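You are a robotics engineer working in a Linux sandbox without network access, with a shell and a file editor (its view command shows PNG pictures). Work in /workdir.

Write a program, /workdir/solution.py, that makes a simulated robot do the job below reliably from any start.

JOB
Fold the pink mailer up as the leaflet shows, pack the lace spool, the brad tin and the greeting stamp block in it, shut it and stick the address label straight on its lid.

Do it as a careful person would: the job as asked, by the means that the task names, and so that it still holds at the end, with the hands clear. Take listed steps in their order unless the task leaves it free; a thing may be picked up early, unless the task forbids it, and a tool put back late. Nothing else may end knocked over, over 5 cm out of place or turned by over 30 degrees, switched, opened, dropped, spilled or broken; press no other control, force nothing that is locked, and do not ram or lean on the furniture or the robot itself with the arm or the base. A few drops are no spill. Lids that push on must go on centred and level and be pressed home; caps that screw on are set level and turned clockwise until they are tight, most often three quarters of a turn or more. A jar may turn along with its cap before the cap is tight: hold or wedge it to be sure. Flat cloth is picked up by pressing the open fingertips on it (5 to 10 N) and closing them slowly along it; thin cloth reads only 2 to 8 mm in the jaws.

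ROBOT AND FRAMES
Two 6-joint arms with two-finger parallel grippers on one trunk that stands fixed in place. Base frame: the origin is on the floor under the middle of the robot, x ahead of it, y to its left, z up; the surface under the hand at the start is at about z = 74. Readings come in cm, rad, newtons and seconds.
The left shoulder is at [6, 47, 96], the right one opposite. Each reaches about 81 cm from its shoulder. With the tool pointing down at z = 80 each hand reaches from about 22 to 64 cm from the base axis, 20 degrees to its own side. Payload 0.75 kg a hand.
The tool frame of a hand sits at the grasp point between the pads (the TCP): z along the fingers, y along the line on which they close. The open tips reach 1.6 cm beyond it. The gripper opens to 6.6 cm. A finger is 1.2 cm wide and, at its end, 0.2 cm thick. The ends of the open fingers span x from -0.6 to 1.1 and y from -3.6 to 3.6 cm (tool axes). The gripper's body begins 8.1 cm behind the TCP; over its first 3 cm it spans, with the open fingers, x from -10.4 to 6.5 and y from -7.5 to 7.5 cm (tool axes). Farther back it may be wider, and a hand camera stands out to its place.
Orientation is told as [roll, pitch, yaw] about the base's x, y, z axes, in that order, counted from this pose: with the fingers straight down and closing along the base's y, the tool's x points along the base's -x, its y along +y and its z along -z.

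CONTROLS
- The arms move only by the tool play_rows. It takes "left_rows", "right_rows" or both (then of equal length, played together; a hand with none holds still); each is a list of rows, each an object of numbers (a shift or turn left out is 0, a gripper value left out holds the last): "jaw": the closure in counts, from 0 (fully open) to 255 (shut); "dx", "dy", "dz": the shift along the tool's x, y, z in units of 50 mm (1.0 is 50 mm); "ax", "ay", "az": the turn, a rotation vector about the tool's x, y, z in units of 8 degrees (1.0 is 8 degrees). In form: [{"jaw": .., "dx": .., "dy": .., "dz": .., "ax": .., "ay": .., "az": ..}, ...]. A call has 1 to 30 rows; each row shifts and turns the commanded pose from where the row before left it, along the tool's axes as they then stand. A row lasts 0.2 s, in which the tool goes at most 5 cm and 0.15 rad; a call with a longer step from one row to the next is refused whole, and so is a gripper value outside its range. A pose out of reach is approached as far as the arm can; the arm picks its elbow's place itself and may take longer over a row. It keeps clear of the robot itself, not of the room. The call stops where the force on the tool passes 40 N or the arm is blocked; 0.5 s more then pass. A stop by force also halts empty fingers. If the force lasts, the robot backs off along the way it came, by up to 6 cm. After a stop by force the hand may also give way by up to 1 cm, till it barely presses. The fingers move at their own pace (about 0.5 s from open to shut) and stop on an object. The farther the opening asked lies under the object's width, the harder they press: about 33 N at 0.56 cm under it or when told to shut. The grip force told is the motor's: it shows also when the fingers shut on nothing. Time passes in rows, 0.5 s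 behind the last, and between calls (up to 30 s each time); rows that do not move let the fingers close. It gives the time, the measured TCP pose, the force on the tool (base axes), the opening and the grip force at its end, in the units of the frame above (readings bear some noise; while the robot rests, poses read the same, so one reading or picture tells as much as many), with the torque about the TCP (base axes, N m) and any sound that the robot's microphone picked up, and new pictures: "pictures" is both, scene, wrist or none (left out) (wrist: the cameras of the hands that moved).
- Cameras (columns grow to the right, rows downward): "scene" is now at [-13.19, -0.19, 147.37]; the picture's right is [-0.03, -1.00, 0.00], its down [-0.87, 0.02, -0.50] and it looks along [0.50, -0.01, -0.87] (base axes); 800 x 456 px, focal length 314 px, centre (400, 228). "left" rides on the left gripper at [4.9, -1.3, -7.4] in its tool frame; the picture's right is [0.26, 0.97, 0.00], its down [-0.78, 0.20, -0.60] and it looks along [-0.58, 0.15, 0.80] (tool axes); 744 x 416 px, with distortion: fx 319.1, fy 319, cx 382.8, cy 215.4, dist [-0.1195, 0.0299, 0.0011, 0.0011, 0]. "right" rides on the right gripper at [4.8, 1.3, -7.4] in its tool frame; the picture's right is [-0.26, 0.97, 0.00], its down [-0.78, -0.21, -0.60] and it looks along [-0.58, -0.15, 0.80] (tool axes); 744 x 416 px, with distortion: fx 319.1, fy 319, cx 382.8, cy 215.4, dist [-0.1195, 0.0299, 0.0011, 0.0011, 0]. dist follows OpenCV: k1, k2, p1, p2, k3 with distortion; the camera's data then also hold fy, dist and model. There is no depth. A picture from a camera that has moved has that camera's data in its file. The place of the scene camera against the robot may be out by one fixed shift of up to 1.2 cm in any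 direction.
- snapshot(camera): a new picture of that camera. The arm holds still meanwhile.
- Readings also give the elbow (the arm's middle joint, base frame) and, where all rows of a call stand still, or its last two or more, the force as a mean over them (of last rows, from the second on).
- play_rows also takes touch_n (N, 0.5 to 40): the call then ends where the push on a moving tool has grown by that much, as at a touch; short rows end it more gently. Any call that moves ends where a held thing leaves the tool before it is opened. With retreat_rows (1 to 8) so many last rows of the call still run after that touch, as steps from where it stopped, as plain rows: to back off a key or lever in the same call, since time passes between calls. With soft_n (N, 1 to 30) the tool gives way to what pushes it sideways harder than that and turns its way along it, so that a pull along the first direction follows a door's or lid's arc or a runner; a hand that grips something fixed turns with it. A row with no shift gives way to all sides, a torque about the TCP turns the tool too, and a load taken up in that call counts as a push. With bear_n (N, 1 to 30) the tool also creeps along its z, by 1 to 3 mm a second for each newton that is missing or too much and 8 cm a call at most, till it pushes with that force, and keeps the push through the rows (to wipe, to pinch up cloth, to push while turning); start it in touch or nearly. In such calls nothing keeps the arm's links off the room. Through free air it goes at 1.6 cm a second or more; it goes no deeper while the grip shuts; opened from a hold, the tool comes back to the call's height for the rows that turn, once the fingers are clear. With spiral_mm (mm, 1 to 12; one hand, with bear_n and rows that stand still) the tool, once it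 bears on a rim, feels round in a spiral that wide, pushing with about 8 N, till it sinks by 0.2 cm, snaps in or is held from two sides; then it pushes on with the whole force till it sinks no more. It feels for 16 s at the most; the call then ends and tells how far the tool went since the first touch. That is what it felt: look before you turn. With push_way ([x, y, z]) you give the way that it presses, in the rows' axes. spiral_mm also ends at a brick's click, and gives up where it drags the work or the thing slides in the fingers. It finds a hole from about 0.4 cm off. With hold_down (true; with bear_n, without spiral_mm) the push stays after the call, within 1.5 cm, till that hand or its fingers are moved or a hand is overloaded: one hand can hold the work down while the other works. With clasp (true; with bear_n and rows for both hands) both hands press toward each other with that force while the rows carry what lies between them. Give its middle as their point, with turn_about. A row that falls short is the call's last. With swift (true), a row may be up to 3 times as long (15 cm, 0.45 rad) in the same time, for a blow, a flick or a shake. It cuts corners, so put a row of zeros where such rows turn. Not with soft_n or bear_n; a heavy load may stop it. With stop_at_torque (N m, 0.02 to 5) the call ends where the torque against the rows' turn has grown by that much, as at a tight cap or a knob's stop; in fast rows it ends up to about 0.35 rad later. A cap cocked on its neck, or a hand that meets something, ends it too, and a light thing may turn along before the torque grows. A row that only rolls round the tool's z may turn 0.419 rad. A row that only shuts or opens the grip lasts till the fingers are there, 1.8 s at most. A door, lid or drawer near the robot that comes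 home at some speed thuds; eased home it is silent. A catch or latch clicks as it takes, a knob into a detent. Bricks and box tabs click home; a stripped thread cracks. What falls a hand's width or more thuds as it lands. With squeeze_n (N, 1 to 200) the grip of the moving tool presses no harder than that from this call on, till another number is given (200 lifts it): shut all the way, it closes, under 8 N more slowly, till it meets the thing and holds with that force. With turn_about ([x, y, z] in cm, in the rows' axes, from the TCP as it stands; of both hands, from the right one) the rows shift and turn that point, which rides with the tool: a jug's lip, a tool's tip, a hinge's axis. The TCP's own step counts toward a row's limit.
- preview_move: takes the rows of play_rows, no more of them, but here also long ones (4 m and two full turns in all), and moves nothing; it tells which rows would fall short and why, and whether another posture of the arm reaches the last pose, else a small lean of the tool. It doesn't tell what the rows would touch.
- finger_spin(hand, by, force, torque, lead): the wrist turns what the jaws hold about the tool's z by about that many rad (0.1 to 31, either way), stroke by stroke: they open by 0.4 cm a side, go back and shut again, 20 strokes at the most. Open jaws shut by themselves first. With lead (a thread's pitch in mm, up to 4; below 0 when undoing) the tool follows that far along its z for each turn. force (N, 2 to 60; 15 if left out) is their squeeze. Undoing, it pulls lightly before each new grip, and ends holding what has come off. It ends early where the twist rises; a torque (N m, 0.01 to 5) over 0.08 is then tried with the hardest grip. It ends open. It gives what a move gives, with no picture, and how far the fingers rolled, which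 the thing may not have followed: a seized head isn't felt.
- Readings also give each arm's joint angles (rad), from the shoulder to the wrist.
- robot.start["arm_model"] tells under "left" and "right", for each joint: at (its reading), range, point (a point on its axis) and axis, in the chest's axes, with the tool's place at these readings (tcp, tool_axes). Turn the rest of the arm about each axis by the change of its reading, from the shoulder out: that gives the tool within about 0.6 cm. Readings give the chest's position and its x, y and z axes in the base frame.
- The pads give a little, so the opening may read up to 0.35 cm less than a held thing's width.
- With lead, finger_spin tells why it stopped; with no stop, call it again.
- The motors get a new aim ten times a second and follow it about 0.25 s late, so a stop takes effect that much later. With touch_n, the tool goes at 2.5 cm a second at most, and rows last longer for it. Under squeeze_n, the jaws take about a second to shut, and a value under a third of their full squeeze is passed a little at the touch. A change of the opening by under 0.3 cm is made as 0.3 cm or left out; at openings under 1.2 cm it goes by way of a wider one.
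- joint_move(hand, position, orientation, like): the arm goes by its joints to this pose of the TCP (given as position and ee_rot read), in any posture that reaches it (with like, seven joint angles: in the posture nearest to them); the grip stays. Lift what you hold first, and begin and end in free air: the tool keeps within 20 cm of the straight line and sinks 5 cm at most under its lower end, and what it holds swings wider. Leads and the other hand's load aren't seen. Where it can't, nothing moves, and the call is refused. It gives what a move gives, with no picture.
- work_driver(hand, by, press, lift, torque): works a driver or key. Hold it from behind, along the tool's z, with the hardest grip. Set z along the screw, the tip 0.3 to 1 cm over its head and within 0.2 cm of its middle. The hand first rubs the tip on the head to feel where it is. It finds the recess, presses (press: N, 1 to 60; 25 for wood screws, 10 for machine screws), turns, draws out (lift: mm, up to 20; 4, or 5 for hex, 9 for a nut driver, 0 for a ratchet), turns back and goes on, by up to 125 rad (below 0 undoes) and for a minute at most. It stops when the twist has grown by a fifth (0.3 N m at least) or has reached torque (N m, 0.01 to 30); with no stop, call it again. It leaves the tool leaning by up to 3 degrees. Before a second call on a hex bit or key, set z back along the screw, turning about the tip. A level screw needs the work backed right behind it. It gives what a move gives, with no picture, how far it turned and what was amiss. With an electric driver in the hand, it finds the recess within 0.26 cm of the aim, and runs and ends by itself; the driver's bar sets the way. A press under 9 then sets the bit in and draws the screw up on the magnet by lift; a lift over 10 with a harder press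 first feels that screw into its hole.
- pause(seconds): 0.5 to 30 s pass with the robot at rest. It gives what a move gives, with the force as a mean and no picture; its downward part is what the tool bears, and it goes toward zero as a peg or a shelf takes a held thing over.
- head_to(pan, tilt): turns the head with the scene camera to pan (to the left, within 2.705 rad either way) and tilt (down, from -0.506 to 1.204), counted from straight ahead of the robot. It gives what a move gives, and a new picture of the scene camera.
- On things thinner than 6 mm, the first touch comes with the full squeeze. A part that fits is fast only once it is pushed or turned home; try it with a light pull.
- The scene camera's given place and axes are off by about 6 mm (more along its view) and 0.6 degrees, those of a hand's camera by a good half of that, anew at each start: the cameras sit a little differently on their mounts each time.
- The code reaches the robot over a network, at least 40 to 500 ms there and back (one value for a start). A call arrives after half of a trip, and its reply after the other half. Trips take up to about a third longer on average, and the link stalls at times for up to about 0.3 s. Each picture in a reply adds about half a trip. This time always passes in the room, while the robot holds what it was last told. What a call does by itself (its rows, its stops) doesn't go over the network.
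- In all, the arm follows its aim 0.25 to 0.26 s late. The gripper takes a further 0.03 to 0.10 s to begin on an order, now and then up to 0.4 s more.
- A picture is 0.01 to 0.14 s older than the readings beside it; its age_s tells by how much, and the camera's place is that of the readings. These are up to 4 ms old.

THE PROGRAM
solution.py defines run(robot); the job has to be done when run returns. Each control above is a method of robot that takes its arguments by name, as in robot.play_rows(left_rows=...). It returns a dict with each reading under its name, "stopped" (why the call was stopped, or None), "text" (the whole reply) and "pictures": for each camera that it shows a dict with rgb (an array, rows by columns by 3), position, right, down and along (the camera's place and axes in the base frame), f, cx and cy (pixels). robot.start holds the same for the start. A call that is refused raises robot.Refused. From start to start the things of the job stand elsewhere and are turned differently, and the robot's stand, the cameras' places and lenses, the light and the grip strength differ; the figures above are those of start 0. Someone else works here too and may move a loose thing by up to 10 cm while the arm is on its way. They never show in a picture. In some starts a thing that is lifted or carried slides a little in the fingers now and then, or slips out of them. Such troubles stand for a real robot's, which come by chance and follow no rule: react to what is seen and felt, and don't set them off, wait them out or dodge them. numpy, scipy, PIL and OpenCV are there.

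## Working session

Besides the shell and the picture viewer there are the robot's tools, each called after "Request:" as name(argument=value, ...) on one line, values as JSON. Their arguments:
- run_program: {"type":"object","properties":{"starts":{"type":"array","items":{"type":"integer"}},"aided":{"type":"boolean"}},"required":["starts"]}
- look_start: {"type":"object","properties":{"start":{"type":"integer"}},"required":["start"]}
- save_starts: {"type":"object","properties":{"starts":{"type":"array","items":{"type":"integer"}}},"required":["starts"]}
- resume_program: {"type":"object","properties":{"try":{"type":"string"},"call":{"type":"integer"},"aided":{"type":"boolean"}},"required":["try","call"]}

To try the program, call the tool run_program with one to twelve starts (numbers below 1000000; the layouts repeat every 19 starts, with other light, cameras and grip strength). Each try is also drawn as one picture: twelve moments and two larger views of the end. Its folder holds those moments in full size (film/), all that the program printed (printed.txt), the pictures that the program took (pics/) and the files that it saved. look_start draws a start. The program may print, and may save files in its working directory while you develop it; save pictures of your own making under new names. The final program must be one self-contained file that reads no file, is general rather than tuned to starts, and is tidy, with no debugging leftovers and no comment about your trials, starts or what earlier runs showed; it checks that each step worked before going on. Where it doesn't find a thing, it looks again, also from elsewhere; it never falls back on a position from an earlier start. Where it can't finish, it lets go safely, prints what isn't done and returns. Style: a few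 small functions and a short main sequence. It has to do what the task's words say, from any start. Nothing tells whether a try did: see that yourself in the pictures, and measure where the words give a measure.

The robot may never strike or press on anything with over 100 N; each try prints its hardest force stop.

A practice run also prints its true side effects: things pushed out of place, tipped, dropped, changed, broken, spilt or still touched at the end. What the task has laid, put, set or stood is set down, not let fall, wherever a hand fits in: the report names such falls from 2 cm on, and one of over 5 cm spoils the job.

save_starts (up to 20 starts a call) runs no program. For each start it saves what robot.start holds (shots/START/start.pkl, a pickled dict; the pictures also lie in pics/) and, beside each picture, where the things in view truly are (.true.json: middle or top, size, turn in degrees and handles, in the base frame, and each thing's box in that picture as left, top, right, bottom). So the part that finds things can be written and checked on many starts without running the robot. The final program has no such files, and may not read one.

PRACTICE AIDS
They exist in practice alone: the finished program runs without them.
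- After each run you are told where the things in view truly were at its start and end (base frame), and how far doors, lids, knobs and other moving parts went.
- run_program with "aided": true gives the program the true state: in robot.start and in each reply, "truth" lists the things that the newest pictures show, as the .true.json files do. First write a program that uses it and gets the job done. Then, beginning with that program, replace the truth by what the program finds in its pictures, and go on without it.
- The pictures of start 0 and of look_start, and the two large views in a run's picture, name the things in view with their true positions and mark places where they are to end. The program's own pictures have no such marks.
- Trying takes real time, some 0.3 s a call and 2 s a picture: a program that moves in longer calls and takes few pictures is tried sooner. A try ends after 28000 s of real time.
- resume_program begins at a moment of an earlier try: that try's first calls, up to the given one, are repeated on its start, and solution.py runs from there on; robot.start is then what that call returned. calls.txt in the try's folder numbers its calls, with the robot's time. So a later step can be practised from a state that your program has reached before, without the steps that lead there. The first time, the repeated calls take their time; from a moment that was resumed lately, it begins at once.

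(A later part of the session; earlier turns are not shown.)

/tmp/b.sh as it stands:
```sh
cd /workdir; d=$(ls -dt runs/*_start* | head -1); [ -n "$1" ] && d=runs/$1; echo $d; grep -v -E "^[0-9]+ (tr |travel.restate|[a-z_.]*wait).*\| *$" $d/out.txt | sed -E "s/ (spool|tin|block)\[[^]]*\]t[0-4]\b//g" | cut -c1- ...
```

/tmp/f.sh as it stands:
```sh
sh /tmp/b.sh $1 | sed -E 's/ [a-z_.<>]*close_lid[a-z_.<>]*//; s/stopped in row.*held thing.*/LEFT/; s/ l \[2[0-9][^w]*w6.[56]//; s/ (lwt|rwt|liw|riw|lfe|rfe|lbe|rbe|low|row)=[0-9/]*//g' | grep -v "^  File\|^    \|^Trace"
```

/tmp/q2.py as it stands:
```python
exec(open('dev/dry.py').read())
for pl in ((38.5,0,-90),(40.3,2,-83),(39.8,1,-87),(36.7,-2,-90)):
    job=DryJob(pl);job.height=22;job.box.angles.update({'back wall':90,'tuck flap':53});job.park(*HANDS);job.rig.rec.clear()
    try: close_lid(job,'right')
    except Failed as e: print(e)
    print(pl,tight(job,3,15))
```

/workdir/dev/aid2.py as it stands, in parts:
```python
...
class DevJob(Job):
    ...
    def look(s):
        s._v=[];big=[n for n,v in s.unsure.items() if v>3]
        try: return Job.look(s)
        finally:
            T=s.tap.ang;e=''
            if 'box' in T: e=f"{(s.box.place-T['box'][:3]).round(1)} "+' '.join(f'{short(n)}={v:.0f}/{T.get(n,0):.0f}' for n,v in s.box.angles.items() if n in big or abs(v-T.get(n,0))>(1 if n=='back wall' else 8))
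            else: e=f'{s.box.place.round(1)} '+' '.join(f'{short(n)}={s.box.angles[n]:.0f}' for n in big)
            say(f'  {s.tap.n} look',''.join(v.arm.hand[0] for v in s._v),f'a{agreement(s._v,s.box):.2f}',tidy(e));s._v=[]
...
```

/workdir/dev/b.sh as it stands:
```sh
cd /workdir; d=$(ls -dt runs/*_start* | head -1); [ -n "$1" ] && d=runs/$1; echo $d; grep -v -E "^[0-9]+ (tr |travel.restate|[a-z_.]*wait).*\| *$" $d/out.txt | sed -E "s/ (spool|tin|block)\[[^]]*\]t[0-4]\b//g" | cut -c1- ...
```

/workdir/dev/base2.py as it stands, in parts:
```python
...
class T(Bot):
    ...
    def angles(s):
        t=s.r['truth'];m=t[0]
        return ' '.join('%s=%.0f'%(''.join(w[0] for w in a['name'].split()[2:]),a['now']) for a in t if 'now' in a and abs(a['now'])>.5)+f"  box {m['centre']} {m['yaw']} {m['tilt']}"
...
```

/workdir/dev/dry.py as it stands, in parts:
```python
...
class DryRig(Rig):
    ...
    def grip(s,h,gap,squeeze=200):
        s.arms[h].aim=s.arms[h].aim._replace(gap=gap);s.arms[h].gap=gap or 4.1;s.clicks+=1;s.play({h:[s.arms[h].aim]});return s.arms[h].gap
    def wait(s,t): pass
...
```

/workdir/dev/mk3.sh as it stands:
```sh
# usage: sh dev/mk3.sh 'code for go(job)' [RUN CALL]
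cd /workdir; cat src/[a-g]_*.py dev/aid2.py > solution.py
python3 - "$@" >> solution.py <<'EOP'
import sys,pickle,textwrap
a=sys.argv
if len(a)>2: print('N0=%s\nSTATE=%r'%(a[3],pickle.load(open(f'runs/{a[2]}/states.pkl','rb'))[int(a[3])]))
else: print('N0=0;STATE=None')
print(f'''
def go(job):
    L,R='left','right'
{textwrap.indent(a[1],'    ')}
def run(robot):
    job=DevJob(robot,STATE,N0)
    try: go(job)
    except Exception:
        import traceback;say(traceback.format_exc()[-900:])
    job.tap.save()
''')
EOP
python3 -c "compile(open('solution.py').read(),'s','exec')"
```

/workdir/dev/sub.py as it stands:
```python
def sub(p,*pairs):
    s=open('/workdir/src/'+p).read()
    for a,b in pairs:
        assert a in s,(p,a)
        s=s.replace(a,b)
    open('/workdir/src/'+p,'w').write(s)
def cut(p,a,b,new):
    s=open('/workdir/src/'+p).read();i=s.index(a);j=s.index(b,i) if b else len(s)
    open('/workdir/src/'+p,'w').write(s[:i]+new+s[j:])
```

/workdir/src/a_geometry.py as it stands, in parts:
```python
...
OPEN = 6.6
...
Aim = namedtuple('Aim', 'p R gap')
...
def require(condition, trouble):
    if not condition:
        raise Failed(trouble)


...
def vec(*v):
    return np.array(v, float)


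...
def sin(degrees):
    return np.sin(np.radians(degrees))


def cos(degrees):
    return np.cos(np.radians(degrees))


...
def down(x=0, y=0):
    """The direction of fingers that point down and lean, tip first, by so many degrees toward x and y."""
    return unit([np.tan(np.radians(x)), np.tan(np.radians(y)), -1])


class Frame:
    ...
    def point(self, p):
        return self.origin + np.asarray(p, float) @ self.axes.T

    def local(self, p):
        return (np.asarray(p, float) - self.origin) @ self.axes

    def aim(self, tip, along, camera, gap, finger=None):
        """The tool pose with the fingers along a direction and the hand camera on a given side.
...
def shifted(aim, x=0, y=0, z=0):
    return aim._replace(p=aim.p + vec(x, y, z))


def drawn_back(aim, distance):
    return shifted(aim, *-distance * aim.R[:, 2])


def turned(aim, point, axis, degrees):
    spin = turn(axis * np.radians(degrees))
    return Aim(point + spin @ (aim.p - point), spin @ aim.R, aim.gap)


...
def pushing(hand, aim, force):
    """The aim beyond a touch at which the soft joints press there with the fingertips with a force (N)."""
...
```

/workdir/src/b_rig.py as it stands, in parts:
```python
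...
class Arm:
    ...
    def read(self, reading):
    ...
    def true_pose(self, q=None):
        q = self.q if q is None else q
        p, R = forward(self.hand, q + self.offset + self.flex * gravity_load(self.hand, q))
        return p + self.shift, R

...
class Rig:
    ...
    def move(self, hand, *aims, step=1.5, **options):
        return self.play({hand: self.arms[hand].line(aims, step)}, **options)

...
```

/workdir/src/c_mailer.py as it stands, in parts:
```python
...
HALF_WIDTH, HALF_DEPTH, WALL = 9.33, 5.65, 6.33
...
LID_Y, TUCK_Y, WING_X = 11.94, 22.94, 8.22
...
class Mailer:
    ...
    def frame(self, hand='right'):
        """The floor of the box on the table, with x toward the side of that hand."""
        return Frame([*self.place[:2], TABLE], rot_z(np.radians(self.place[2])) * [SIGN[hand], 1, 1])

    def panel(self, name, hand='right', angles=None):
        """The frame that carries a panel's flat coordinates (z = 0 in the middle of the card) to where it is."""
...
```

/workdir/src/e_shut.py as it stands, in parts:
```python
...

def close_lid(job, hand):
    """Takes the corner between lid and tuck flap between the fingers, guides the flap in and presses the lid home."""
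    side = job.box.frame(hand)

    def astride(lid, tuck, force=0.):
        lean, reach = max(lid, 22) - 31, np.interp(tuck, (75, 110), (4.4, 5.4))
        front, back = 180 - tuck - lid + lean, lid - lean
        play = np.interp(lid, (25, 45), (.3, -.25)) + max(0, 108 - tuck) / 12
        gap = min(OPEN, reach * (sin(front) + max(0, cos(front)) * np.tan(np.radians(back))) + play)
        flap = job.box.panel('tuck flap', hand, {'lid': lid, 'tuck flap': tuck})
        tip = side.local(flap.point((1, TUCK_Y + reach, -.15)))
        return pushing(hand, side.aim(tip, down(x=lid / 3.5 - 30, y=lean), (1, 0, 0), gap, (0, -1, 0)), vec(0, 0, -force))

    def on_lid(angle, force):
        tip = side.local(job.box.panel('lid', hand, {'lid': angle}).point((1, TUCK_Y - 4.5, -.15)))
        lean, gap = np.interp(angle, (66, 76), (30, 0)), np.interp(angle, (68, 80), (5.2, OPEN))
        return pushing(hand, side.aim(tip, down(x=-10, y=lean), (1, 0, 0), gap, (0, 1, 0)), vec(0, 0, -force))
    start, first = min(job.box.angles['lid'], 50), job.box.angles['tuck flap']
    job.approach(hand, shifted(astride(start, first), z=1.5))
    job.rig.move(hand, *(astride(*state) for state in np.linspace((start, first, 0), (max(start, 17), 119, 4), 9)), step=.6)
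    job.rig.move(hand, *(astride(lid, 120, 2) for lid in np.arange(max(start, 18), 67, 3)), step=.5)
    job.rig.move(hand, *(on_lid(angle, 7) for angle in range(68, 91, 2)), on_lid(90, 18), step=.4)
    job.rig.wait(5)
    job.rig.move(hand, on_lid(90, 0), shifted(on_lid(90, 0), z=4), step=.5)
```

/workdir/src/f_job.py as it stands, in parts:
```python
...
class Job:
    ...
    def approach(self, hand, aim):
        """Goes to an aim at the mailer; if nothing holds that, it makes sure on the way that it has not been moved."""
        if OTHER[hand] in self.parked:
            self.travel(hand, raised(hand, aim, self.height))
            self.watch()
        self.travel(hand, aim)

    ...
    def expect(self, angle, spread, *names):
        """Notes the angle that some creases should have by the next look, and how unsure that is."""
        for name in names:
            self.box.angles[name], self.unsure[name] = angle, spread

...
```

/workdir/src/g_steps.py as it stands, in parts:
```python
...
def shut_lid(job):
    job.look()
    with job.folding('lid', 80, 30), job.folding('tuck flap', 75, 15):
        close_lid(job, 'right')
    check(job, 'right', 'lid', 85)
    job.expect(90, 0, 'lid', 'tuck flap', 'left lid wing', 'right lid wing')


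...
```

```bash
cd /workdir && python3 - <<'E'
exec(open('dev/sub.py').read())
s=open('src/e_shut.py').read()
s=s[:s.index('def close_lid')]+'''def lower_lid(job, hand):
    """Takes the corner between lid and tuck flap lightly between the fingers and swings it down till the flap is in the box."""
    side = job.box.frame(hand)

    def astride(lid, tuck, reach=4.6):
        lean = max(lid, 22) - 32
        front, back = 180 - tuck - lid + lean, lid - lean
        gap = reach * (sin(front) + max(0, cos(front)) * np.tan(np.radians(back))) + .3 + (106 - tuck) / 12
        tip = side.local(job.box.panel('tuck flap', hand, {'lid': lid, 'tuck flap': tuck}).point((1, TUCK_Y + reach, -.15)))
        return side.aim(tip, down(x=min(lid, 28) / 3.5 - 30, y=lean), (1, 0, 0), min(OPEN, gap), (0, -1, 0))
    first = min(job.box.angles['lid'], 50), job.box.angles['tuck flap']
    last = max(first[0], 28), 106
    job.approach(hand, shifted(astride(*first), z=1.5))
    job.rig.move(hand, *(astride(*angles) for angles in np.linspace(first, last, 10)), step=.6)
    gap = job.rig.grip(hand, 2.5, squeeze=5)
    require(gap > 3, 'the fingers missed the corner of the lid')
    held, hinge = astride(*last)._replace(gap=gap - .4), side.point((0, HALF_DEPTH, WALL))
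    swing = [turned(held, hinge, job.box.frame().axes[:, 0], by) for by in np.linspace(0, 66 - last[0], 14)]
    job.rig.move(hand, *(pushing(hand, aim, vec(0, 0, -2)) for aim in swing), step=.5)


def press_lid(job, hand):
    """Rights the hand about the finger on the lid and presses the lid home with it."""
    side, first = job.box.frame(hand), job.rig.arms[hand].gap

    def at(angle, force):
        tip = side.local(job.box.panel('lid', hand, {'lid': angle}).point((1, TUCK_Y - 4.2, -.15)))
        lean = down(x=np.interp(angle, (66, 80), (-24, -10)), y=np.interp(angle, (66, 76), (30, 0)))
        gap = np.interp(angle, (66, 80), (first, OPEN))
        return pushing(hand, side.aim(tip, lean, (1, 0, 0), gap, (0, 1, 0)), vec(0, 0, -force))
    job.rig.move(hand, *(at(angle, 7) for angle in range(68, 91, 2)), at(90, 18), step=.4)
    job.rig.wait(5)
    job.rig.move(hand, at(90, 0), shifted(at(90, 0), z=4), step=.5)
'''
open('src/e_shut.py','w').write(s)
sub('g_steps.py',("        close_lid(job, 'right')\n","        lower_lid(job, 'right')\n        press_lid(job, 'right')\n"))
E
sed -i "s/close_lid(job,'right')/lower_lid(job,'right');press_lid(job,'right')/" /tmp/q2.py; sed -i 's/close_lid\[a-z_.<>\]\*/_lid[a-z_.<>]*/' /tmp/f.sh; cat dev/dry.py | head -40; python3 /tmp/q2.py; sh dev/mk3.sh 'fine(job);shut_lid(job);job.rig.wait(20);job.look()' 084_start34 437
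```

```text
import glob,pickle,sys,traceback
exec(''.join(open(f).read() for f in sorted(glob.glob('/workdir/src/[a-g]_*.py'))))
np.set_printoptions(precision=1,suppress=True,linewidth=170)
START=pickle.load(open('/workdir/shots/0/start.pkl','rb'))
class Robot:
    start=START
    class Refused(Exception): pass
def where():
    st=[f.name for f in traceback.extract_stack() if f.name not in('play','move','both','where','<module>','<lambda>','dry','arc','travel','approach','<listcomp>','main')]
    return '.'.join(st[-2:])
_inv=inverse
def loose(hand,p,R):
    global JOINT_LOW,JOINT_HIGH
    a,b=JOINT_LOW,JOINT_HIGH;JOINT_LOW,JOINT_HIGH=a-9,b+9
    q=_inv(hand,p,R);JOINT_LOW,JOINT_HIGH=a,b;return q
def margin(hand,aim):
    """cm left to full stretch, deg left to a joint limit, joint"""
    w=np.linalg.norm(aim.p-HAND_LENGTH*aim.R[:,2]-shoulder(hand));q=loose(hand,aim.p,aim.R)
    if q is None: return 60.58-w,99,0
    m=np.degrees(np.minimum(q-JOINT_LOW,JOINT_HIGH-q));m[2]=99
    return 60.58-w,m.min(),m.argmin()
class DryRig(Rig):
    def play(s,paths,**k):
        w=where()
        for i in range(max(map(len,paths.values()))):
            for h,p in paths.items():
                a=p[min(i,len(p)-1)];arm=s.arms[h];arm.aim=a;q=loose(h,a.p,a.R)
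                if q is not None: arm.q=q
                s.rec.append((w,h,a,s.arms[OTHER[h]].aim));s.more.append((bool(k.get('free')),s.job.box.changed((),vec(0,0,0)),dict(s.job.things),s.job.step))
        return True
    def grip(s,h,gap,squeeze=200):
        s.arms[h].aim=s.arms[h].aim._replace(gap=gap);s.arms[h].gap=gap or 4.1;s.clicks+=1;s.play({h:[s.arms[h].aim]});return s.arms[h].gap
    def wait(s,t): pass
    def take(s,r): pass
    def restate(s,h): pass
_arc=Arm.arc
def arc(s,a,b):
    try: return _arc(s,a,b)
    except Failed: return [b]
Arm.arc=arc
the fingers missed the corner of the lid
(38.5, 0, -90) 
the fingers missed the corner of the lid
(40.3, 2, -83) lower_lid:r -0.8cm j1:12;
the fingers missed the corner of the lid
(39.8, 1, -87) lower_lid:r 1.1cm;
the fingers missed the corner of the lid
(36.7, -2, -90) 
```

```bash
cd /workdir && sed -i 's/job.rig.grip(hand, 2.5, squeeze=5)/job.rig.grip(hand, 0, squeeze=5)/' src/e_shut.py && python3 /tmp/q2.py; sh dev/mk3.sh 'fine(job);shut_lid(job);job.rig.wait(20);job.look()' 084_start34 437
```

```text
(38.5, 0, -90) 
(40.3, 2, -83) lower_lid:r -0.8cm j1:12;
(39.8, 1, -87) lower_lid:r 1.1cm;
(36.7, -2, -90) 
```

Request:
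resume_program(try="084_start34", call=437, aided=true)

```text
start 34: the program ran to its end; ended at 1014 s after 36 calls; force stops 0; side effects: none; picture: runs/089_start34/film.png
truly, at the start (base frame, cm): pink mailer middle [31.2, -8.0, 74.1], turned -115.0 degrees; lace spool middle [33.9, 35.7, 75.3], turned 78.0 degrees; pink mailer inside top [31.6, -8.2, 74.3], turned -115.0 degrees; brad tin middle [32.0, 26.5, 75.3], turned -102.0 degrees; greeting stamp block middle [37.8, 30.1, 75.3], turned -102.0 degrees; address label middle [44.5, 28.7, 82.0], turned -102.0 degrees; label feeder middle [48.5, 27.9, 78.2], turned -102.0 degrees; brown project board middle [42.5, 29.1, 74.2], turned -102.0 degrees; brick chimney middle [45.5, 41.5, 75.7], turned -82.0 degrees; pink mailer left front ear middle [28.1, 6.1, 74.1], turned to -0.0 degrees (shut 90.0, open 0.0); pink mailer left outer wall middle [36.4, 3.4, 74.1], turned to -0.0 degrees (shut 90.0, open 0.0); pink mailer front wall middle [23.2, -4.3, 74.1], turned to 0.0 degrees (shut 90.0, open 0.0); pink mailer left wall top middle [37.9, 6.5, 74.1], turned to 0.0 degrees (shut 90.0, open 0.0); little street lamp middle [52.0, 43.0, 77.8], turned 90.0 degrees; pink mailer left inner wall middle [39.3, 9.7, 74.1], turned to 0.0 degrees (shut 90.0, open 0.0); little shop counter middle [46.0, 49.5, 75.7], turned -85.0 degrees
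truly, at the end (base frame, cm): pink mailer middle [32.3, 0.9, 74.1], turned -86.0 degrees; lace spool middle [33.9, 4.6, 75.1], turned -161.0 degrees; pink mailer inside top [32.7, 0.9, 74.3], turned -86.0 degrees; brad tin middle [35.0, -3.3, 75.1], turned 158.0 degrees; greeting stamp block middle [30.3, 0.6, 75.1], turned -84.0 degrees; address label middle [44.5, 28.7, 82.0], turned -102.0 degrees; pink mailer left lid wing middle [34.3, 8.7, 85.6], turned to 103.0 degrees (shut 90.0, open 0.0); pink mailer right lid wing middle [35.3, -6.6, 85.6], turned to 102.9 degrees (shut 90.0, open 0.0); pink mailer left wall top middle [31.7, 9.9, 80.5], turned to 81.3 degrees (shut 90.0, open 0.0); label feeder middle [48.5, 27.9, 78.2], turned -102.0 degrees; pink mailer right wall top middle [32.9, -8.1, 80.5], turned to 81.8 degrees (shut 90.0, open 0.0); brown project board middle [42.5, 29.1, 74.2], turned -102.0 degrees; pink mailer tuck flap middle [33.6, 1.0, 92.2], turned to 62.7 degrees (shut 90.0, open 0.0); pink mailer left outer wall middle [31.7, 10.2, 77.3], turned to 89.6 degrees (shut 90.0, open 0.0); pink mailer left inner wall middle [31.7, 9.5, 77.5], turned to 98.0 degrees (shut 90.0, open 0.0); pink mailer lid middle [37.1, 1.2, 85.9], turned to 8.0 degrees (shut 90.0, open 0.0)
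truly, parts that move: pink mailer left front ear turns from 90 (shut) to 0 (open) degrees: -0 at the start, -0 to -0 on the way, -0 at the end; pink mailer left outer wall turns from 90 (shut) to 0 (open) degrees: -0 at the start, -0 to 89.6 on the way, 89.6 at the end; pink mailer front wall turns from 90 (shut) to 0 (open) degrees: 0 at the start, 0 to 89.9 on the way, 89.9 at the end; pink mailer left wall top turns from 90 (shut) to 0 (open) degrees: 0 at the start, 0 to 81.3 on the way, 81.3 at the end; pink mailer left inner wall turns from 90 (shut) to 0 (open) degrees: 0 at the start, 0 to 98 on the way, 98 at the end; pink mailer left lid wing turns from 90 (shut) to 0 (open) degrees: 103.1 at the start, 103 to 103.1 on the way, 103 at the end; pink mailer right lid wing turns from 90 (shut) to 0 (open) degrees: 103 at the start, 102.9 to 103 on the way, 102.9 at the end; pink mailer right wall top turns from 90 (shut) to 0 (open) degrees: 81.8 at the start, 81.8 to 81.8 on the way, 81.8 at the end
```

```bash
cd /workdir && sh /tmp/f.sh | head -44
```

```text
runs/089_start34
  439 look lr a0.84 [-0.1 0.3 0.8] rlw=115/103
440 travel.p r [0.8 5.2 22.5] e[-0.2 0 0.4] F[-2 2 2] w6.6 | fw=90 llw=103 rlw=103 bw=90 tf=53 box[38.7 -0.4 -89 0] 
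  441 look l a0.85 [-0.1 0.4 1.7] rlw=113/103
442 travel.p r [0.8 5.1 20.8] e[-0.2 0 -0.2] F[-1 4 1] w6.6 |  
443 r [1 4.3 19.2] e[0.1 0.1 0.3] F[-6 9 2] w6.6 | l=3 tf=64 
444 r [1.1 2.4 17.6] e[0.1 0.1 0.6] F[-6 8 0] w6.6 | l=9 tf=75 
445 r [0.9 1 15.4] e[-0.1 0 0.4] F[2 -3 2] w6.6 | l=13 tf=93 
446 r [1.1 0.4 14.2] e[0.2 0.4 1] F[3 -2 -2] w5.4/6 | l=0 tf=115 box[36.3 -0.7 -89 0] LEFT
447 r [1 0.2 14.1] e[0 0.2 1] F[-1 1 -1] w5.4/6 |  
448 r [0.8 0.1 14] e[-0.2 0.3 1.2] F[-4 5 2] w5.4/5 | l=1 box[36.1 -0.3 -89 0] 
449 r [0.8 0.1 14.1] e[-0.1 0.3 1.2] F[-4 4 2] w5.4/5 |  
450 r [0.9 -0.5 13.2] e[-0.2 0.3 1.3] F[-5 6 3] w5.4 | l=6 
451 r [1.1 -0.9 12.2] e[0 0.7 1.1] F[-6 6 3] w5.2/3 | tf=111 box[35.6 -0.5 -89 0] 
452 r [1 -1.8 10.9] e[-0.1 0.4 0.8] F[1 -2 1] w5.0 | l=8 tf=79 box[34.4 -0.4 -90 0] LEFT
453 r [1 -1.8 10.8] e[-0.1 0.4 0.7] F[-5 4 0] w5.0 |  box[34.3 -0.4 -89 0] 
454 r [1 -2.2 10.2] e[-0.1 0.4 1.1] F[-5 4 1] w5.0 | l=14 tf=85 box[33.9 -0.3 -88 0] 
455 r [1 -2.8 8.6] e[-0.1 0.2 0.6] F[-1 0 5] w5.1 | l=24 tf=93 
456 r [1 -2.8 8.2] e[-0.1 0.2 0.6] F[0 2 4] w5.1 | l=27 tf=95 
457 r [1 -2.7 8.3] e[-0.5 0.5 1.3] F[4 -2 8] w5.5 | l=20 box[33.7 0 -87 0] 
458 r [1 -2.5 8.6] e[-0.4 1.1 1.6] F[4 -2 10] w5.5 | l=14 
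459 r [1.3 -2.4 8.9] e[-0.2 1.5 1.8] F[7 -2 13] w5.9 | l=8 tf=93 
460 r [1.4 -2.2 9.1] e[0 1.9 2] F[8 -2 14] w6.3 | l=4 tf=92 
461 r [1.9 -2 9] e[0.5 2.4 2.1] F[10 -2 16] w6.6 |  box[33.7 0 -87 4] 
462 r [1.9 -1.8 8.9] e[0.5 2.8 3.1] F[9 3 25] w6.6 | l=8 box[33.7 0 -87 6] spool[35.4 3.6 74.8 -162]t6 block[31.7 -0.3 75.2 -85]t6 
463 r [1.9 -1.5 8.9] e[-0.1 3.5 4.5] F[5 4 32] w6.6 | l=12 box[33.8 0 -87 10] spool[35.5 3.6 75 -162]t10 tin[36.4 -4.1 74.9 157]t10 block[31.8 -0.3 75.6 -85]t10 
464 r [1.9 -1.5 8.9] e[-0.2 3.6 4.7] F[8 2 34] w6.6 |  
466 r [0.6 -2.8 9] e[-0.5 1.7 2.9] F[-1 4 10] w6.6 | l=4 tf=89 box[33.2 1 -86 1] 
467 r [0.8 -4.2 9.1] e[-0.2 0.3 0.5] F[0 1 -3] w6.6 | l=10 tf=79 box[32.3 0.9 -86 0] 
468 r [0.8 -4.3 11] e[-0.2 0.1 0.4] F[-1 1 -3] w6.6 | tf=68 
469 travel.p r [0.8 -4.5 22.5] e[-0.2 0 0.5] F[0 1 -3] w6.6 | l=8 tf=63 
471 travel.p r [21.9 -0.8 18.9] e[0 0 -0.1] F[-1 1 2] w6.6 |  
  473 look lr a0.91 [-0.1 0.1 0] bw=88/90 l=11/8 tf=61/63
<run_path>.Failed: the lid springs back too far
```

```bash
cd /workdir && python3 - <<'E'
exec(open('dev/sub.py').read())
cut('e_shut.py','def lower_lid','def press_lid','''def take_corner(job, hand):
    """Folds the tuck flap against the wings with the front finger and grips the corner that it makes with the lid."""
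    side = job.box.frame(hand)

    def astride(lid, tuck, force=0., reach=4.1):
        lean = max(lid, 22) - 31
        front, back = 180 - tuck - lid + lean, lid - lean
        gap = reach * (sin(front) + max(0, cos(front)) * np.tan(np.radians(back))) + .3 + max(0, 108 - tuck) / 12
        tip = side.local(job.box.panel('tuck flap', hand, {'lid': lid, 'tuck flap': tuck}).point((1, TUCK_Y + reach, -.15)))
        aim = side.aim(tip, down(x=min(lid, 28) / 3.5 - 30, y=lean), (1, 0, 0), min(OPEN, gap), (0, -1, 0))
        return pushing(hand, aim, vec(0, 0, -force))
    lid, tuck = min(job.box.angles['lid'], 50), job.box.angles['tuck flap']
    job.approach(hand, shifted(astride(lid, tuck), z=1.5))
    job.rig.move(hand, *(astride(*state) for state in np.linspace((lid, tuck, 0), (max(lid, 17), 116, 4), 9)), step=.6)
    require(job.rig.grip(hand, 0, squeeze=12) > 2.5, 'the fingers missed the corner of the lid')
    job.expect(max(lid, 22), 12, 'lid')
    job.expect(115, 0, 'tuck flap')


def lower_lid(job, hand):
    """Swings the lid down about its crease till the tuck flap is inside the front wall."""
    floor, held = job.box.frame(), Aim(*job.rig.arms[hand].true_pose(), 0)
    hinge, swing = floor.point((0, HALF_DEPTH, WALL)), np.linspace(0, 67 - job.box.angles['lid'], 14)
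    job.rig.move(hand, *(turned(held, hinge, floor.axes[:, 0], by) for by in swing), step=.5)


''')
sub('g_steps.py',("        lower_lid(job, 'right')\n","        take_corner(job, 'right')\n        job.look()\n        lower_lid(job, 'right')\n"))
E
sed -n '/^def take_corner/,$p' src/e_shut.py | tail -25; sed -i "s/lower_lid(job,'right')/take_corner(job,'right');lower_lid(job,'right')/" /tmp/q2.py; python3 /tmp/q2.py; sh dev/mk3.sh 'fine(job);shut_lid(job);job.rig.wait(20);job.look()' 084_start34 437
```

```text
    job.rig.move(hand, *(astride(*state) for state in np.linspace((lid, tuck, 0), (max(lid, 17), 116, 4), 9)), step=.6)
    require(job.rig.grip(hand, 0, squeeze=12) > 2.5, 'the fingers missed the corner of the lid')
    job.expect(max(lid, 22), 12, 'lid')
    job.expect(115, 0, 'tuck flap')


def lower_lid(job, hand):
    """Swings the lid down about its crease till the tuck flap is inside the front wall."""
    floor, held = job.box.frame(), Aim(*job.rig.arms[hand].true_pose(), 0)
    hinge, swing = floor.point((0, HALF_DEPTH, WALL)), np.linspace(0, 67 - job.box.angles['lid'], 14)
    job.rig.move(hand, *(turned(held, hinge, floor.axes[:, 0], by) for by in swing), step=.5)


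def press_lid(job, hand):
    """Rights the hand about the finger on the lid and presses the lid home with it."""
    side, first = job.box.frame(hand), job.rig.arms[hand].gap

    def at(angle, force):
        tip = side.local(job.box.panel('lid', hand, {'lid': angle}).point((1, TUCK_Y - 4.2, -.15)))
        lean = down(x=np.interp(angle, (66, 80), (-24, -10)), y=np.interp(angle, (66, 76), (30, 0)))
        gap = np.interp(angle, (66, 80), (first, OPEN))
        return pushing(hand, side.aim(tip, lean, (1, 0, 0), gap, (0, 1, 0)), vec(0, 0, -force))
    job.rig.move(hand, *(at(angle, 7) for angle in range(68, 91, 2)), at(90, 18), step=.4)
    job.rig.wait(5)
    job.rig.move(hand, at(90, 0), shifted(at(90, 0), z=4), step=.5)
(38.5, 0, -90) 
(40.3, 2, -83) take_corner:r -0.8cm j1:11;
(39.8, 1, -87) take_corner:r 1.1cm;
(36.7, -2, -90) 
```

Request:
resume_program(try="084_start34", call=437, aided=true)

```text
start 34: the program ran to its end; ended at 1015 s after 36 calls; force stops 0; side effects: none; picture: runs/090_start34/film.png
truly, at the start (base frame, cm): pink mailer middle [31.2, -8.0, 74.1], turned -115.0 degrees; lace spool middle [33.9, 35.7, 75.3], turned 78.0 degrees; pink mailer inside top [31.6, -8.2, 74.3], turned -115.0 degrees; brad tin middle [32.0, 26.5, 75.3], turned -102.0 degrees; greeting stamp block middle [37.8, 30.1, 75.3], turned -102.0 degrees; address label middle [44.5, 28.7, 82.0], turned -102.0 degrees; label feeder middle [48.5, 27.9, 78.2], turned -102.0 degrees; brown project board middle [42.5, 29.1, 74.2], turned -102.0 degrees; brick chimney middle [45.5, 41.5, 75.7], turned -82.0 degrees; pink mailer left front ear middle [28.1, 6.1, 74.1], turned to -0.0 degrees (shut 90.0, open 0.0); pink mailer left outer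 wall middle [36.4, 3.4, 74.1], turned to -0.0 degrees (shut 90.0, open 0.0); pink mailer front wall middle [23.2, -4.3, 74.1], turned to 0.0 degrees (shut 90.0, open 0.0); pink mailer left wall top middle [37.9, 6.5, 74.1], turned to 0.0 degrees (shut 90.0, open 0.0); little street lamp middle [52.0, 43.0, 77.8], turned 90.0 degrees; pink mailer left inner wall middle [39.3, 9.7, 74.1], turned to 0.0 degrees (shut 90.0, open 0.0); little shop counter middle [46.0, 49.5, 75.7], turned -85.0 degrees
truly, at the end (base frame, cm): pink mailer middle [46.5, 0.3, 74.1], turned -84.0 degrees; lace spool middle [47.1, 4.4, 75.1], turned -156.0 degrees; pink mailer inside top [46.9, 0.3, 74.3], turned -84.0 degrees; brad tin middle [47.8, -3.6, 75.1], turned 159.0 degrees; greeting stamp block middle [43.5, 0.0, 75.1], turned -84.0 degrees; address label middle [44.5, 28.7, 82.0], turned -102.0 degrees; pink mailer left lid wing middle [46.2, 8.0, 83.6], turned to 102.9 degrees (shut 90.0, open 0.0); pink mailer left wall top middle [45.5, 9.2, 80.5], turned to 81.3 degrees (shut 90.0, open 0.0); label feeder middle [48.5, 27.9, 78.2], turned -102.0 degrees; pink mailer right lid wing middle [47.9, -7.3, 83.6], turned to 102.8 degrees (shut 90.0, open 0.0); brown project board middle [42.5, 29.1, 74.2], turned -102.0 degrees; pink mailer right wall top middle [47.5, -8.7, 80.5], turned to 81.8 degrees (shut 90.0, open 0.0); pink mailer left outer wall middle [45.5, 9.6, 77.3], turned to 89.6 degrees (shut 90.0, open 0.0); pink mailer left inner wall middle [45.6, 8.9, 77.5], turned to 98.0 degrees (shut 90.0, open 0.0); pink mailer right front ear middle [44.4, -9.0, 77.2], turned to 89.5 degrees (shut 90.0, open 0.0); pink mailer tuck flap middle [43.0, -0.1, 88.7], turned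 to 66.4 degrees (shut 90.0, open 0.0)
truly, parts that move: pink mailer left front ear turns from 90 (shut) to 0 (open) degrees: -0 at the start, -0 to 89.5 on the way, 89.5 at the end; pink mailer left outer wall turns from 90 (shut) to 0 (open) degrees: -0 at the start, -0 to 89.6 on the way, 89.6 at the end; pink mailer front wall turns from 90 (shut) to 0 (open) degrees: 0 at the start, 0 to 89.9 on the way, 89.9 at the end; pink mailer left wall top turns from 90 (shut) to 0 (open) degrees: 0 at the start, 0 to 81.3 on the way, 81.3 at the end; pink mailer left inner wall turns from 90 (shut) to 0 (open) degrees: 0 at the start, 0 to 98 on the way, 98 at the end; pink mailer left lid wing turns from 90 (shut) to 0 (open) degrees: 103.1 at the start, 102.9 to 103.1 on the way, 102.9 at the end; pink mailer right lid wing turns from 90 (shut) to 0 (open) degrees: 103 at the start, 102.8 to 103 on the way, 102.8 at the end; pink mailer right wall top turns from 90 (shut) to 0 (open) degrees: 81.8 at the start, 81.8 to 81.8 on the way, 81.8 at the end
```

```bash
cd /workdir && sh /tmp/f.sh | head -44
```

```text
runs/090_start34
  439 look lr a0.84 [-0.1 0.3 0.8] rlw=115/103
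440 travel.p r [0.8 5.4 22.5] e[-0.2 -0.2 0.4] F[4 -7 -1] w6.6 | fw=90 llw=103 rlw=103 bw=90 tf=53 box[38.7 -0.4 -89 0] 
  441 look l a0.83 [-0.1 0.4 1.7] rlw=113/103
442 travel.p r [0.8 5.5 21.1] e[-0.2 -0.1 0.3] F[0 1 2] w6.6 |  
443 take_corner.p r [1 4.8 18.8] e[0 0 0.2] F[-6 9 2] w6.6 | l=3 tf=67 
444 take_corner.p r [1 3.2 17.2] e[-0.1 -0.1 0.5] F[-7 7 2] w6.6 | l=9 tf=82 
445 take_corner.p r [1 1.9 15.5] e[-0.2 0 0.8] F[-6 6 3] w5.2 | l=13 tf=101 
446 take_corner.p r [1 1.3 14.1] e[-0.2 -0.1 0.9] F[2 -1 10] w4.5/4 | l=17 tf=115 
447 take_corner.grip r [0.9 1.1 14] e[-0.3 -0.2 0.7] F[5 -6 8] w4.3/11 | l=19 
  448 look l a0.87 [-0.1 0.3 1] bw=93/91 l=16/19 rlw=115/103
449 r [1.1 0.4 14.3] e[0 0.1 0.8] F[-3 4 4] w3.6/9 | l=22 
450 r [0.8 -1 13.4] e[-0.3 -0.2 0.9] F[-5 4 4] w2.9/11 | l=37 box[38.9 -0.2 -90 0] 
451 r [0.5 -2.2 12] e[-0.5 -0.4 0.7] F[-2 0 1] w1.0 | l=60 tf=78 box[40.7 0 -88 0] 
452 r [0.6 -2.1 12] e[-0.4 0.7 2.1] F[0 0 2] w0.0 | l=62 tf=68 LEFT
453 r [0.8 -2.7 10.5] e[-0.2 -0.2 0.5] F[-5 2 1] w0.0 | l=68 box[41.4 0 -88 0] 
454 r [0.9 -3.3 8.8] e[-0.1 -0.3 0.3] F[0 0 3] w0.0 | l=74 
455 r [0.9 -3.4 7.8] e[-0.1 -0.2 0.2] F[-1 0 3] w0.0 | l=76 box[41.9 0.1 -88 0] 
456 r [1 -2.5 8.3] e[-0.3 0 0.7] F[1 -2 0] w1.0 | l=69 tf=70 box[43.5 0.1 -87 0] 
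457 r [1.3 -1.9 7.8] e[-0.2 -0.1 0.3] F[4 -3 2] w1.0 | tf=72 box[44.2 0.1 -85 0] 
458 r [1.3 -2.3 7.5] e[-0.2 0 0.3] F[4 -4 1] w1.9 | l=67 box[44.8 0.1 -85 0] 
459 r [1.2 -3 7.3] e[-0.3 0 0.3] F[4 -3 1] w3.8 | l=62 tf=78 box[45.5 0.2 -84 0] 
460 r [1.3 -3.5 7.2] e[-0.2 0.1 0.3] F[4 -5 1] w4.7 | l=57 tf=79 
461 r [1.3 -4.6 6.9] e[-0.1 0.1 0.2] F[6 -4 1] w6.6 | l=53 box[46.2 0.3 -84 0] 
462 r [1.2 -5.1 5.8] e[-0.2 -0.1 0.3] F[0 0 1] w6.6 |  
463 r [1.8 -5.5 4.4] e[-0.2 -0.2 0.2] F[2 -1 2] w6.6 |  
464 r [2 -5.7 3.9] e[-0.1 -0.3 0] F[2 -2 1] w6.6 | l=44 tf=73 
466 r [0.8 -4.8 6.2] e[-0.4 0 0.3] F[-1 0 -3] w6.6 | l=36 tf=68 
467 r [0.7 -4.7 8.5] e[-0.2 0 0.2] F[-1 0 -4] w6.6 |  
468 r [0.8 -4.7 10.6] e[-0.2 0 0.3] F[0 -1 -3] w6.6 |  
469 travel.p r [0.8 -4.9 22.3] e[-0.2 -0.1 0.3] F[-1 1 -2] w6.6 |  
471 travel.p r [22.1 -1 18.8] e[0.1 0 -0.2] F[1 0 1] w6.6 |  
  473 look lr a0.86 [0 0.4 2.3] bw=92/91 l=33/35 tf=70/66 rlw=115/103
<run_path>.Failed: the lid springs back too far
```

```bash
cd /workdir && python3 - <<'E'
exec(open('dev/sub.py').read())
cut('e_shut.py','def take_corner','def press_lid','''def lower_lid(job, hand):
    """Wedges the corner between lid and tuck flap between the fingers and leads it down till the flap is inside the box."""
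    side = job.box.frame(hand)

    def astride(lid, tuck, deeper, reach=4.15):
        lean = max(lid, 22) - 31
        front, back = 180 - tuck - lid + lean, lid - lean
        gap = reach * (sin(front) + max(0, cos(front)) * np.tan(np.radians(back))) + .3 + max(0, 108 - tuck) / 12
        tip = side.local(job.box.panel('tuck flap', hand, {'lid': lid, 'tuck flap': tuck}).point((1, TUCK_Y + reach, -.15)))
        return drawn_back(side.aim(tip, down(x=lid / 3.5 - 30, y=lean), (1, 0, 0), min(OPEN, gap), (0, -1, 0)), -deeper)
    first = min(job.box.angles['lid'], 50), job.box.angles['tuck flap'], 0
    wedged = max(first[0], 17), 116, .5
    job.approach(hand, shifted(astride(*first), z=1.5))
    job.rig.move(hand, *(astride(*state) for state in np.linspace(first, wedged, 9)), step=.6)
    job.rig.move(hand, *(astride(*state) for state in np.linspace(wedged, (64, 116, 1.1), 17)), step=.5)


''')
sub('g_steps.py',("        take_corner(job, 'right')\n        job.look()\n",""))
sub('e_shut.py',("np.interp(angle, (66, 80), (-24, -10)), y=np.interp(angle, (66, 76), (30, 0)))","-10, y=np.interp(angle, (66, 76), (30, 0)))"),
("TUCK_Y - 4.2, -.15","TUCK_Y - 4.5, -.15"),("range(68, 91, 2)","range(70, 91, 2)"),("(66, 76), (30, 0)","(68, 78), (30, 0)"),("(66, 80), (first","(70, 80), (first"))
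E
sed -i "s/take_corner(job,'right');//" /tmp/q2.py; python3 /tmp/q2.py; sh dev/mk3.sh 'fine(job,3);shut_lid(job);job.rig.wait(20);job.look()' 084_start34 437
```

```text
(38.5, 0, -90) 
(40.3, 2, -83) lower_lid:r -0.8cm j1:12;
(39.8, 1, -87) lower_lid:r 1.1cm;
(36.7, -2, -90) 
```

Request:
resume_program(try="084_start34", call=437, aided=true)

```text
start 34: the program ran to its end; ended at 1041 s after 46 calls; force stops 0; side effects: none; picture: runs/091_start34/film.png
truly, at the start (base frame, cm): pink mailer middle [31.2, -8.0, 74.1], turned -115.0 degrees; lace spool middle [33.9, 35.7, 75.3], turned 78.0 degrees; pink mailer inside top [31.6, -8.2, 74.3], turned -115.0 degrees; brad tin middle [32.0, 26.5, 75.3], turned -102.0 degrees; greeting stamp block middle [37.8, 30.1, 75.3], turned -102.0 degrees; address label middle [44.5, 28.7, 82.0], turned -102.0 degrees; label feeder middle [48.5, 27.9, 78.2], turned -102.0 degrees; brown project board middle [42.5, 29.1, 74.2], turned -102.0 degrees; brick chimney middle [45.5, 41.5, 75.7], turned -82.0 degrees; pink mailer left front ear middle [28.1, 6.1, 74.1], turned to -0.0 degrees (shut 90.0, open 0.0); pink mailer left outer wall middle [36.4, 3.4, 74.1], turned to -0.0 degrees (shut 90.0, open 0.0); pink mailer front wall middle [23.2, -4.3, 74.1], turned to 0.0 degrees (shut 90.0, open 0.0); pink mailer left wall top middle [37.9, 6.5, 74.1], turned to 0.0 degrees (shut 90.0, open 0.0); little street lamp middle [52.0, 43.0, 77.8], turned 90.0 degrees; pink mailer left inner wall middle [39.3, 9.7, 74.1], turned to 0.0 degrees (shut 90.0, open 0.0); little shop counter middle [46.0, 49.5, 75.7], turned -85.0 degrees
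truly, at the end (base frame, cm): address label middle [44.5, 28.7, 82.0], turned -102.0 degrees; pink mailer right wall top middle [38.2, -9.9, 80.5], turned to 81.8 degrees (shut 90.0, open 0.0); pink mailer left wall top middle [37.9, 8.2, 80.5], turned to 81.3 degrees (shut 90.0, open 0.0); label feeder middle [48.5, 27.9, 78.2], turned -102.0 degrees; pink mailer right outer wall middle [38.2, -10.2, 77.3], turned to 89.6 degrees (shut 90.0, open 0.0); pink mailer right inner wall middle [38.2, -9.5, 77.4], turned to 97.5 degrees (shut 90.0, open 0.0); pink mailer left outer wall middle [37.9, 8.5, 77.3], turned to 89.6 degrees (shut 90.0, open 0.0); brown project board middle [42.5, 29.1, 74.2], turned -102.0 degrees; pink mailer right lid wing middle [38.3, -8.5, 77.9], turned to 102.8 degrees (shut 90.0, open 0.0); pink mailer left inner wall middle [37.9, 7.8, 77.5], turned to 98.0 degrees (shut 90.0, open 0.0); pink mailer left lid wing middle [38.1, 6.8, 78.0], turned to 102.9 degrees (shut 90.0, open 0.0); pink t-shirt middle [45.8, -40.4, 77.3], its own corners (two of the hem, then the upper outer ends) [[43.4, -43.3, 74.1], [44.4, -37.4, 74.1], [42.8, -31.5, 74.1], [50.4, -45.0, 74.1]], the middle of its top edge [47.2, -37.7, 80.0], 19% lying open; pink mailer lid middle [38.1, -0.8, 80.2], turned to 91.3 degrees (shut 90.0, open 0.0); brick chimney middle [45.5, 41.5, 75.7], turned -82.0 degrees; pink mailer tuck flap middle [32.7, -0.9, 77.2], turned to 88.3 degrees (shut 90.0, open 0.0); pink mailer front wall middle [32.4, -0.9, 77.3], turned to 89.3 degrees (shut 90.0, open 0.0)
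truly, parts that move: pink mailer left front ear turns from 90 (shut) to 0 (open) degrees: -0 at the start, -0 to 89.5 on the way, 89.5 at the end; pink mailer left outer wall turns from 90 (shut) to 0 (open) degrees: -0 at the start, -0 to 89.6 on the way, 89.6 at the end; pink mailer front wall turns from 90 (shut) to 0 (open) degrees: 0 at the start, 0 to 89.9 on the way, 89.3 at the end; pink mailer left wall top turns from 90 (shut) to 0 (open) degrees: 0 at the start, 0 to 81.3 on the way, 81.3 at the end; pink mailer left inner wall turns from 90 (shut) to 0 (open) degrees: 0 at the start, 0 to 98 on the way, 98 at the end; pink mailer left lid wing turns from 90 (shut) to 0 (open) degrees: 103.1 at the start, 102.9 to 103.1 on the way, 102.9 at the end; pink mailer right lid wing turns from 90 (shut) to 0 (open) degrees: 103 at the start, 102.8 to 103 on the way, 102.8 at the end; pink mailer right wall top turns from 90 (shut) to 0 (open) degrees: 81.8 at the start, 81.8 to 81.8 on the way, 81.8 at the end
```

```bash
cd /workdir && sh /tmp/f.sh | sed -E 's/ (lower|press)[a-z_.]*//' | head -50
```

```text
runs/091_start34
  439 look lr a0.84 [-0.1 0.3 0.8] rlw=115/103
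440 travel.p r [0.8 5.5 22.5] e[-0.2 0 0.4] F[4 -7 -1] w6.6 | fw=90 llw=103 rlw=103 bw=90 tf=53 box[38.7 -0.4 -89 0] 
  441 look l a0.84 [-0.1 0.4 1.7] rlw=113/103
442 travel.p r [0.9 5.5 20.9] e[-0.1 0 0] F[-1 2 2] w6.6 |  
443 r [0.9 5.4 19.4] e[0 -0.1 0] F[-2 3 3] w6.6 | tf=60 
444 r [1 4.5 18.7] e[0.1 0.1 0.4] F[-2 4 0] w6.6 | l=4 tf=68 
445 r [1 3.7 17.6] e[0.1 0.1 0.4] F[-4 8 2] w6.6 | l=6 tf=80 
446 r [1 2.9 16.6] e[0.1 0.1 0.6] F[-4 7 2] w5.9 | l=8 tf=92 
447 r [0.9 2 15.6] e[0.1 0.1 0.7] F[-5 6 2] w5.2 | l=12 tf=102 
448 r [0.8 1.6 14.5] e[0 0.1 0.7] F[1 0 7] w4.4 | l=14 tf=115 
449 r [0.8 1.3 14.2] e[0 -0.1 0.7] F[5 -5 7] w4.5/4 | l=16 
450 r [0.6 1.2 13.9] e[-0.1 0.1 0.9] F[2 -1 10] w4.5/4 | l=18 
451 r [0.6 0.5 13.4] e[-0.1 0.1 1] F[-4 5 4] w4.6/5 | l=24 
452 r [0.6 0 13] e[-0.1 0 1.1] F[-5 4 4] w4.6/6 | l=28 
453 r [0.6 -0.4 12.5] e[-0.2 0 1.1] F[-2 3 5] w4.6/6 | l=32 
454 r [0.5 -0.8 12] e[-0.3 0 1.1] F[-3 3 5] w4.5/5 | l=38 box[39 -0.1 -89 0] 
455 r [0.4 -1.1 11.4] e[-0.3 0 1.1] F[-4 1 4] w4.5/4 | l=42 
456 r [0.3 -1.5 10.8] e[-0.4 -0.2 1.1] F[-3 2 0] w4.8 | l=47 tf=113 
457 r [0.3 -1.8 10.2] e[-0.4 -0.2 1] F[-1 0 6] w4.6 | l=52 
458 r [0.4 -2 8.7] e[-0.4 -0.3 0.2] F[-2 0 4] w4.6 | l=64 tf=110 box[39.5 -0.1 -89 0] 
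459 r [0.4 -2.2 8] e[-0.4 -0.4 0.2] F[1 -2 4] w4.6 | l=70 tf=105 
460 r [0.5 -2.1 7.9] e[-0.3 -0.2 0.4] F[0 -1 5] w4.5 |  box[40.1 -0.1 -89 0] 
461 r [0.7 -2.2 7.6] e[-0.4 0.1 0.5] F[0 0 6] w4.4 | fw=88 l=76 tf=100 
462 r [1.1 -2.5 7.4] e[-0.3 0.3 0.6] F[4 -2 4] w4.5 |  box[39.6 -0.6 -89 0] 
463 r [1.3 -2.7 7.3] e[-0.2 0.3 0.5] F[3 -2 3] w4.9 | l=78 box[39.2 -0.7 -89 0] 
464 r [1.4 -3 7.2] e[-0.1 0.3 0.4] F[3 -1 4] w5.3 | tf=98 box[38.6 -0.8 -89 0] 
465 r [1.4 -3.2 7.2] e[0 0.4 0.4] F[4 -2 3] w5.7 | l=80 
466 r [1.5 -3.5 7.2] e[0 0.3 0.3] F[5 -3 3] w5.8 | l=82 tf=96 box[38.1 -0.9 -89 0] 
467 r [1.4 -3.6 7.2] e[0 0.3 0.3] F[6 -4 3] w6.2 | l=84 
468 r [1.4 -3.9 6.8] e[0 0.4 0.3] F[-1 2 5] w6.6 | l=89 tf=91 
469 r [1.4 -3.9 6.6] e[0 0.5 0.7] F[2 1 14] w6.5 | l=91 tf=88 
470 r [1.4 -3.9 6.6] e[-0.3 0.7 1.5] F[2 1 18] w6.5 |  
471 r [1.4 -3.9 6.5] e[-0.7 0.9 2.4] F[0 1 24] w6.6 |  
473 r [1.4 -3.9 6.6] e[-0.2 0.5 1.2] F[-1 2 2] w6.6 |  
474 r [0.5 -4.4 6.9] e[-0.5 -0.2 0.4] F[-3 3 -3] w6.6 |  
475 r [0.8 -4.5 8.3] e[-0.2 -0.3 0.2] F[0 1 -3] w6.6 |  
476 r [0.8 -4.5 9.7] e[-0.1 -0.3 0.1] F[0 1 -3] w6.6 |  
477 r [0.8 -4.4 10.7] e[-0.2 -0.3 0.2] F[-2 1 -4] w6.6 |  
478 travel.p r [22 -1.2 18.9] e[0.1 -0.3 -0.1] F[-1 0 2] w6.6 |  
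  480 look lr a0.96 [-0.2 0.2 0.3] bw=89/91 l=89/91 tf=76/88 rlw=115/103
  483 look lr a0.94 [-0.3 0.2 0.2] bw=89/91 llw=90/103 rlw=90/103
```

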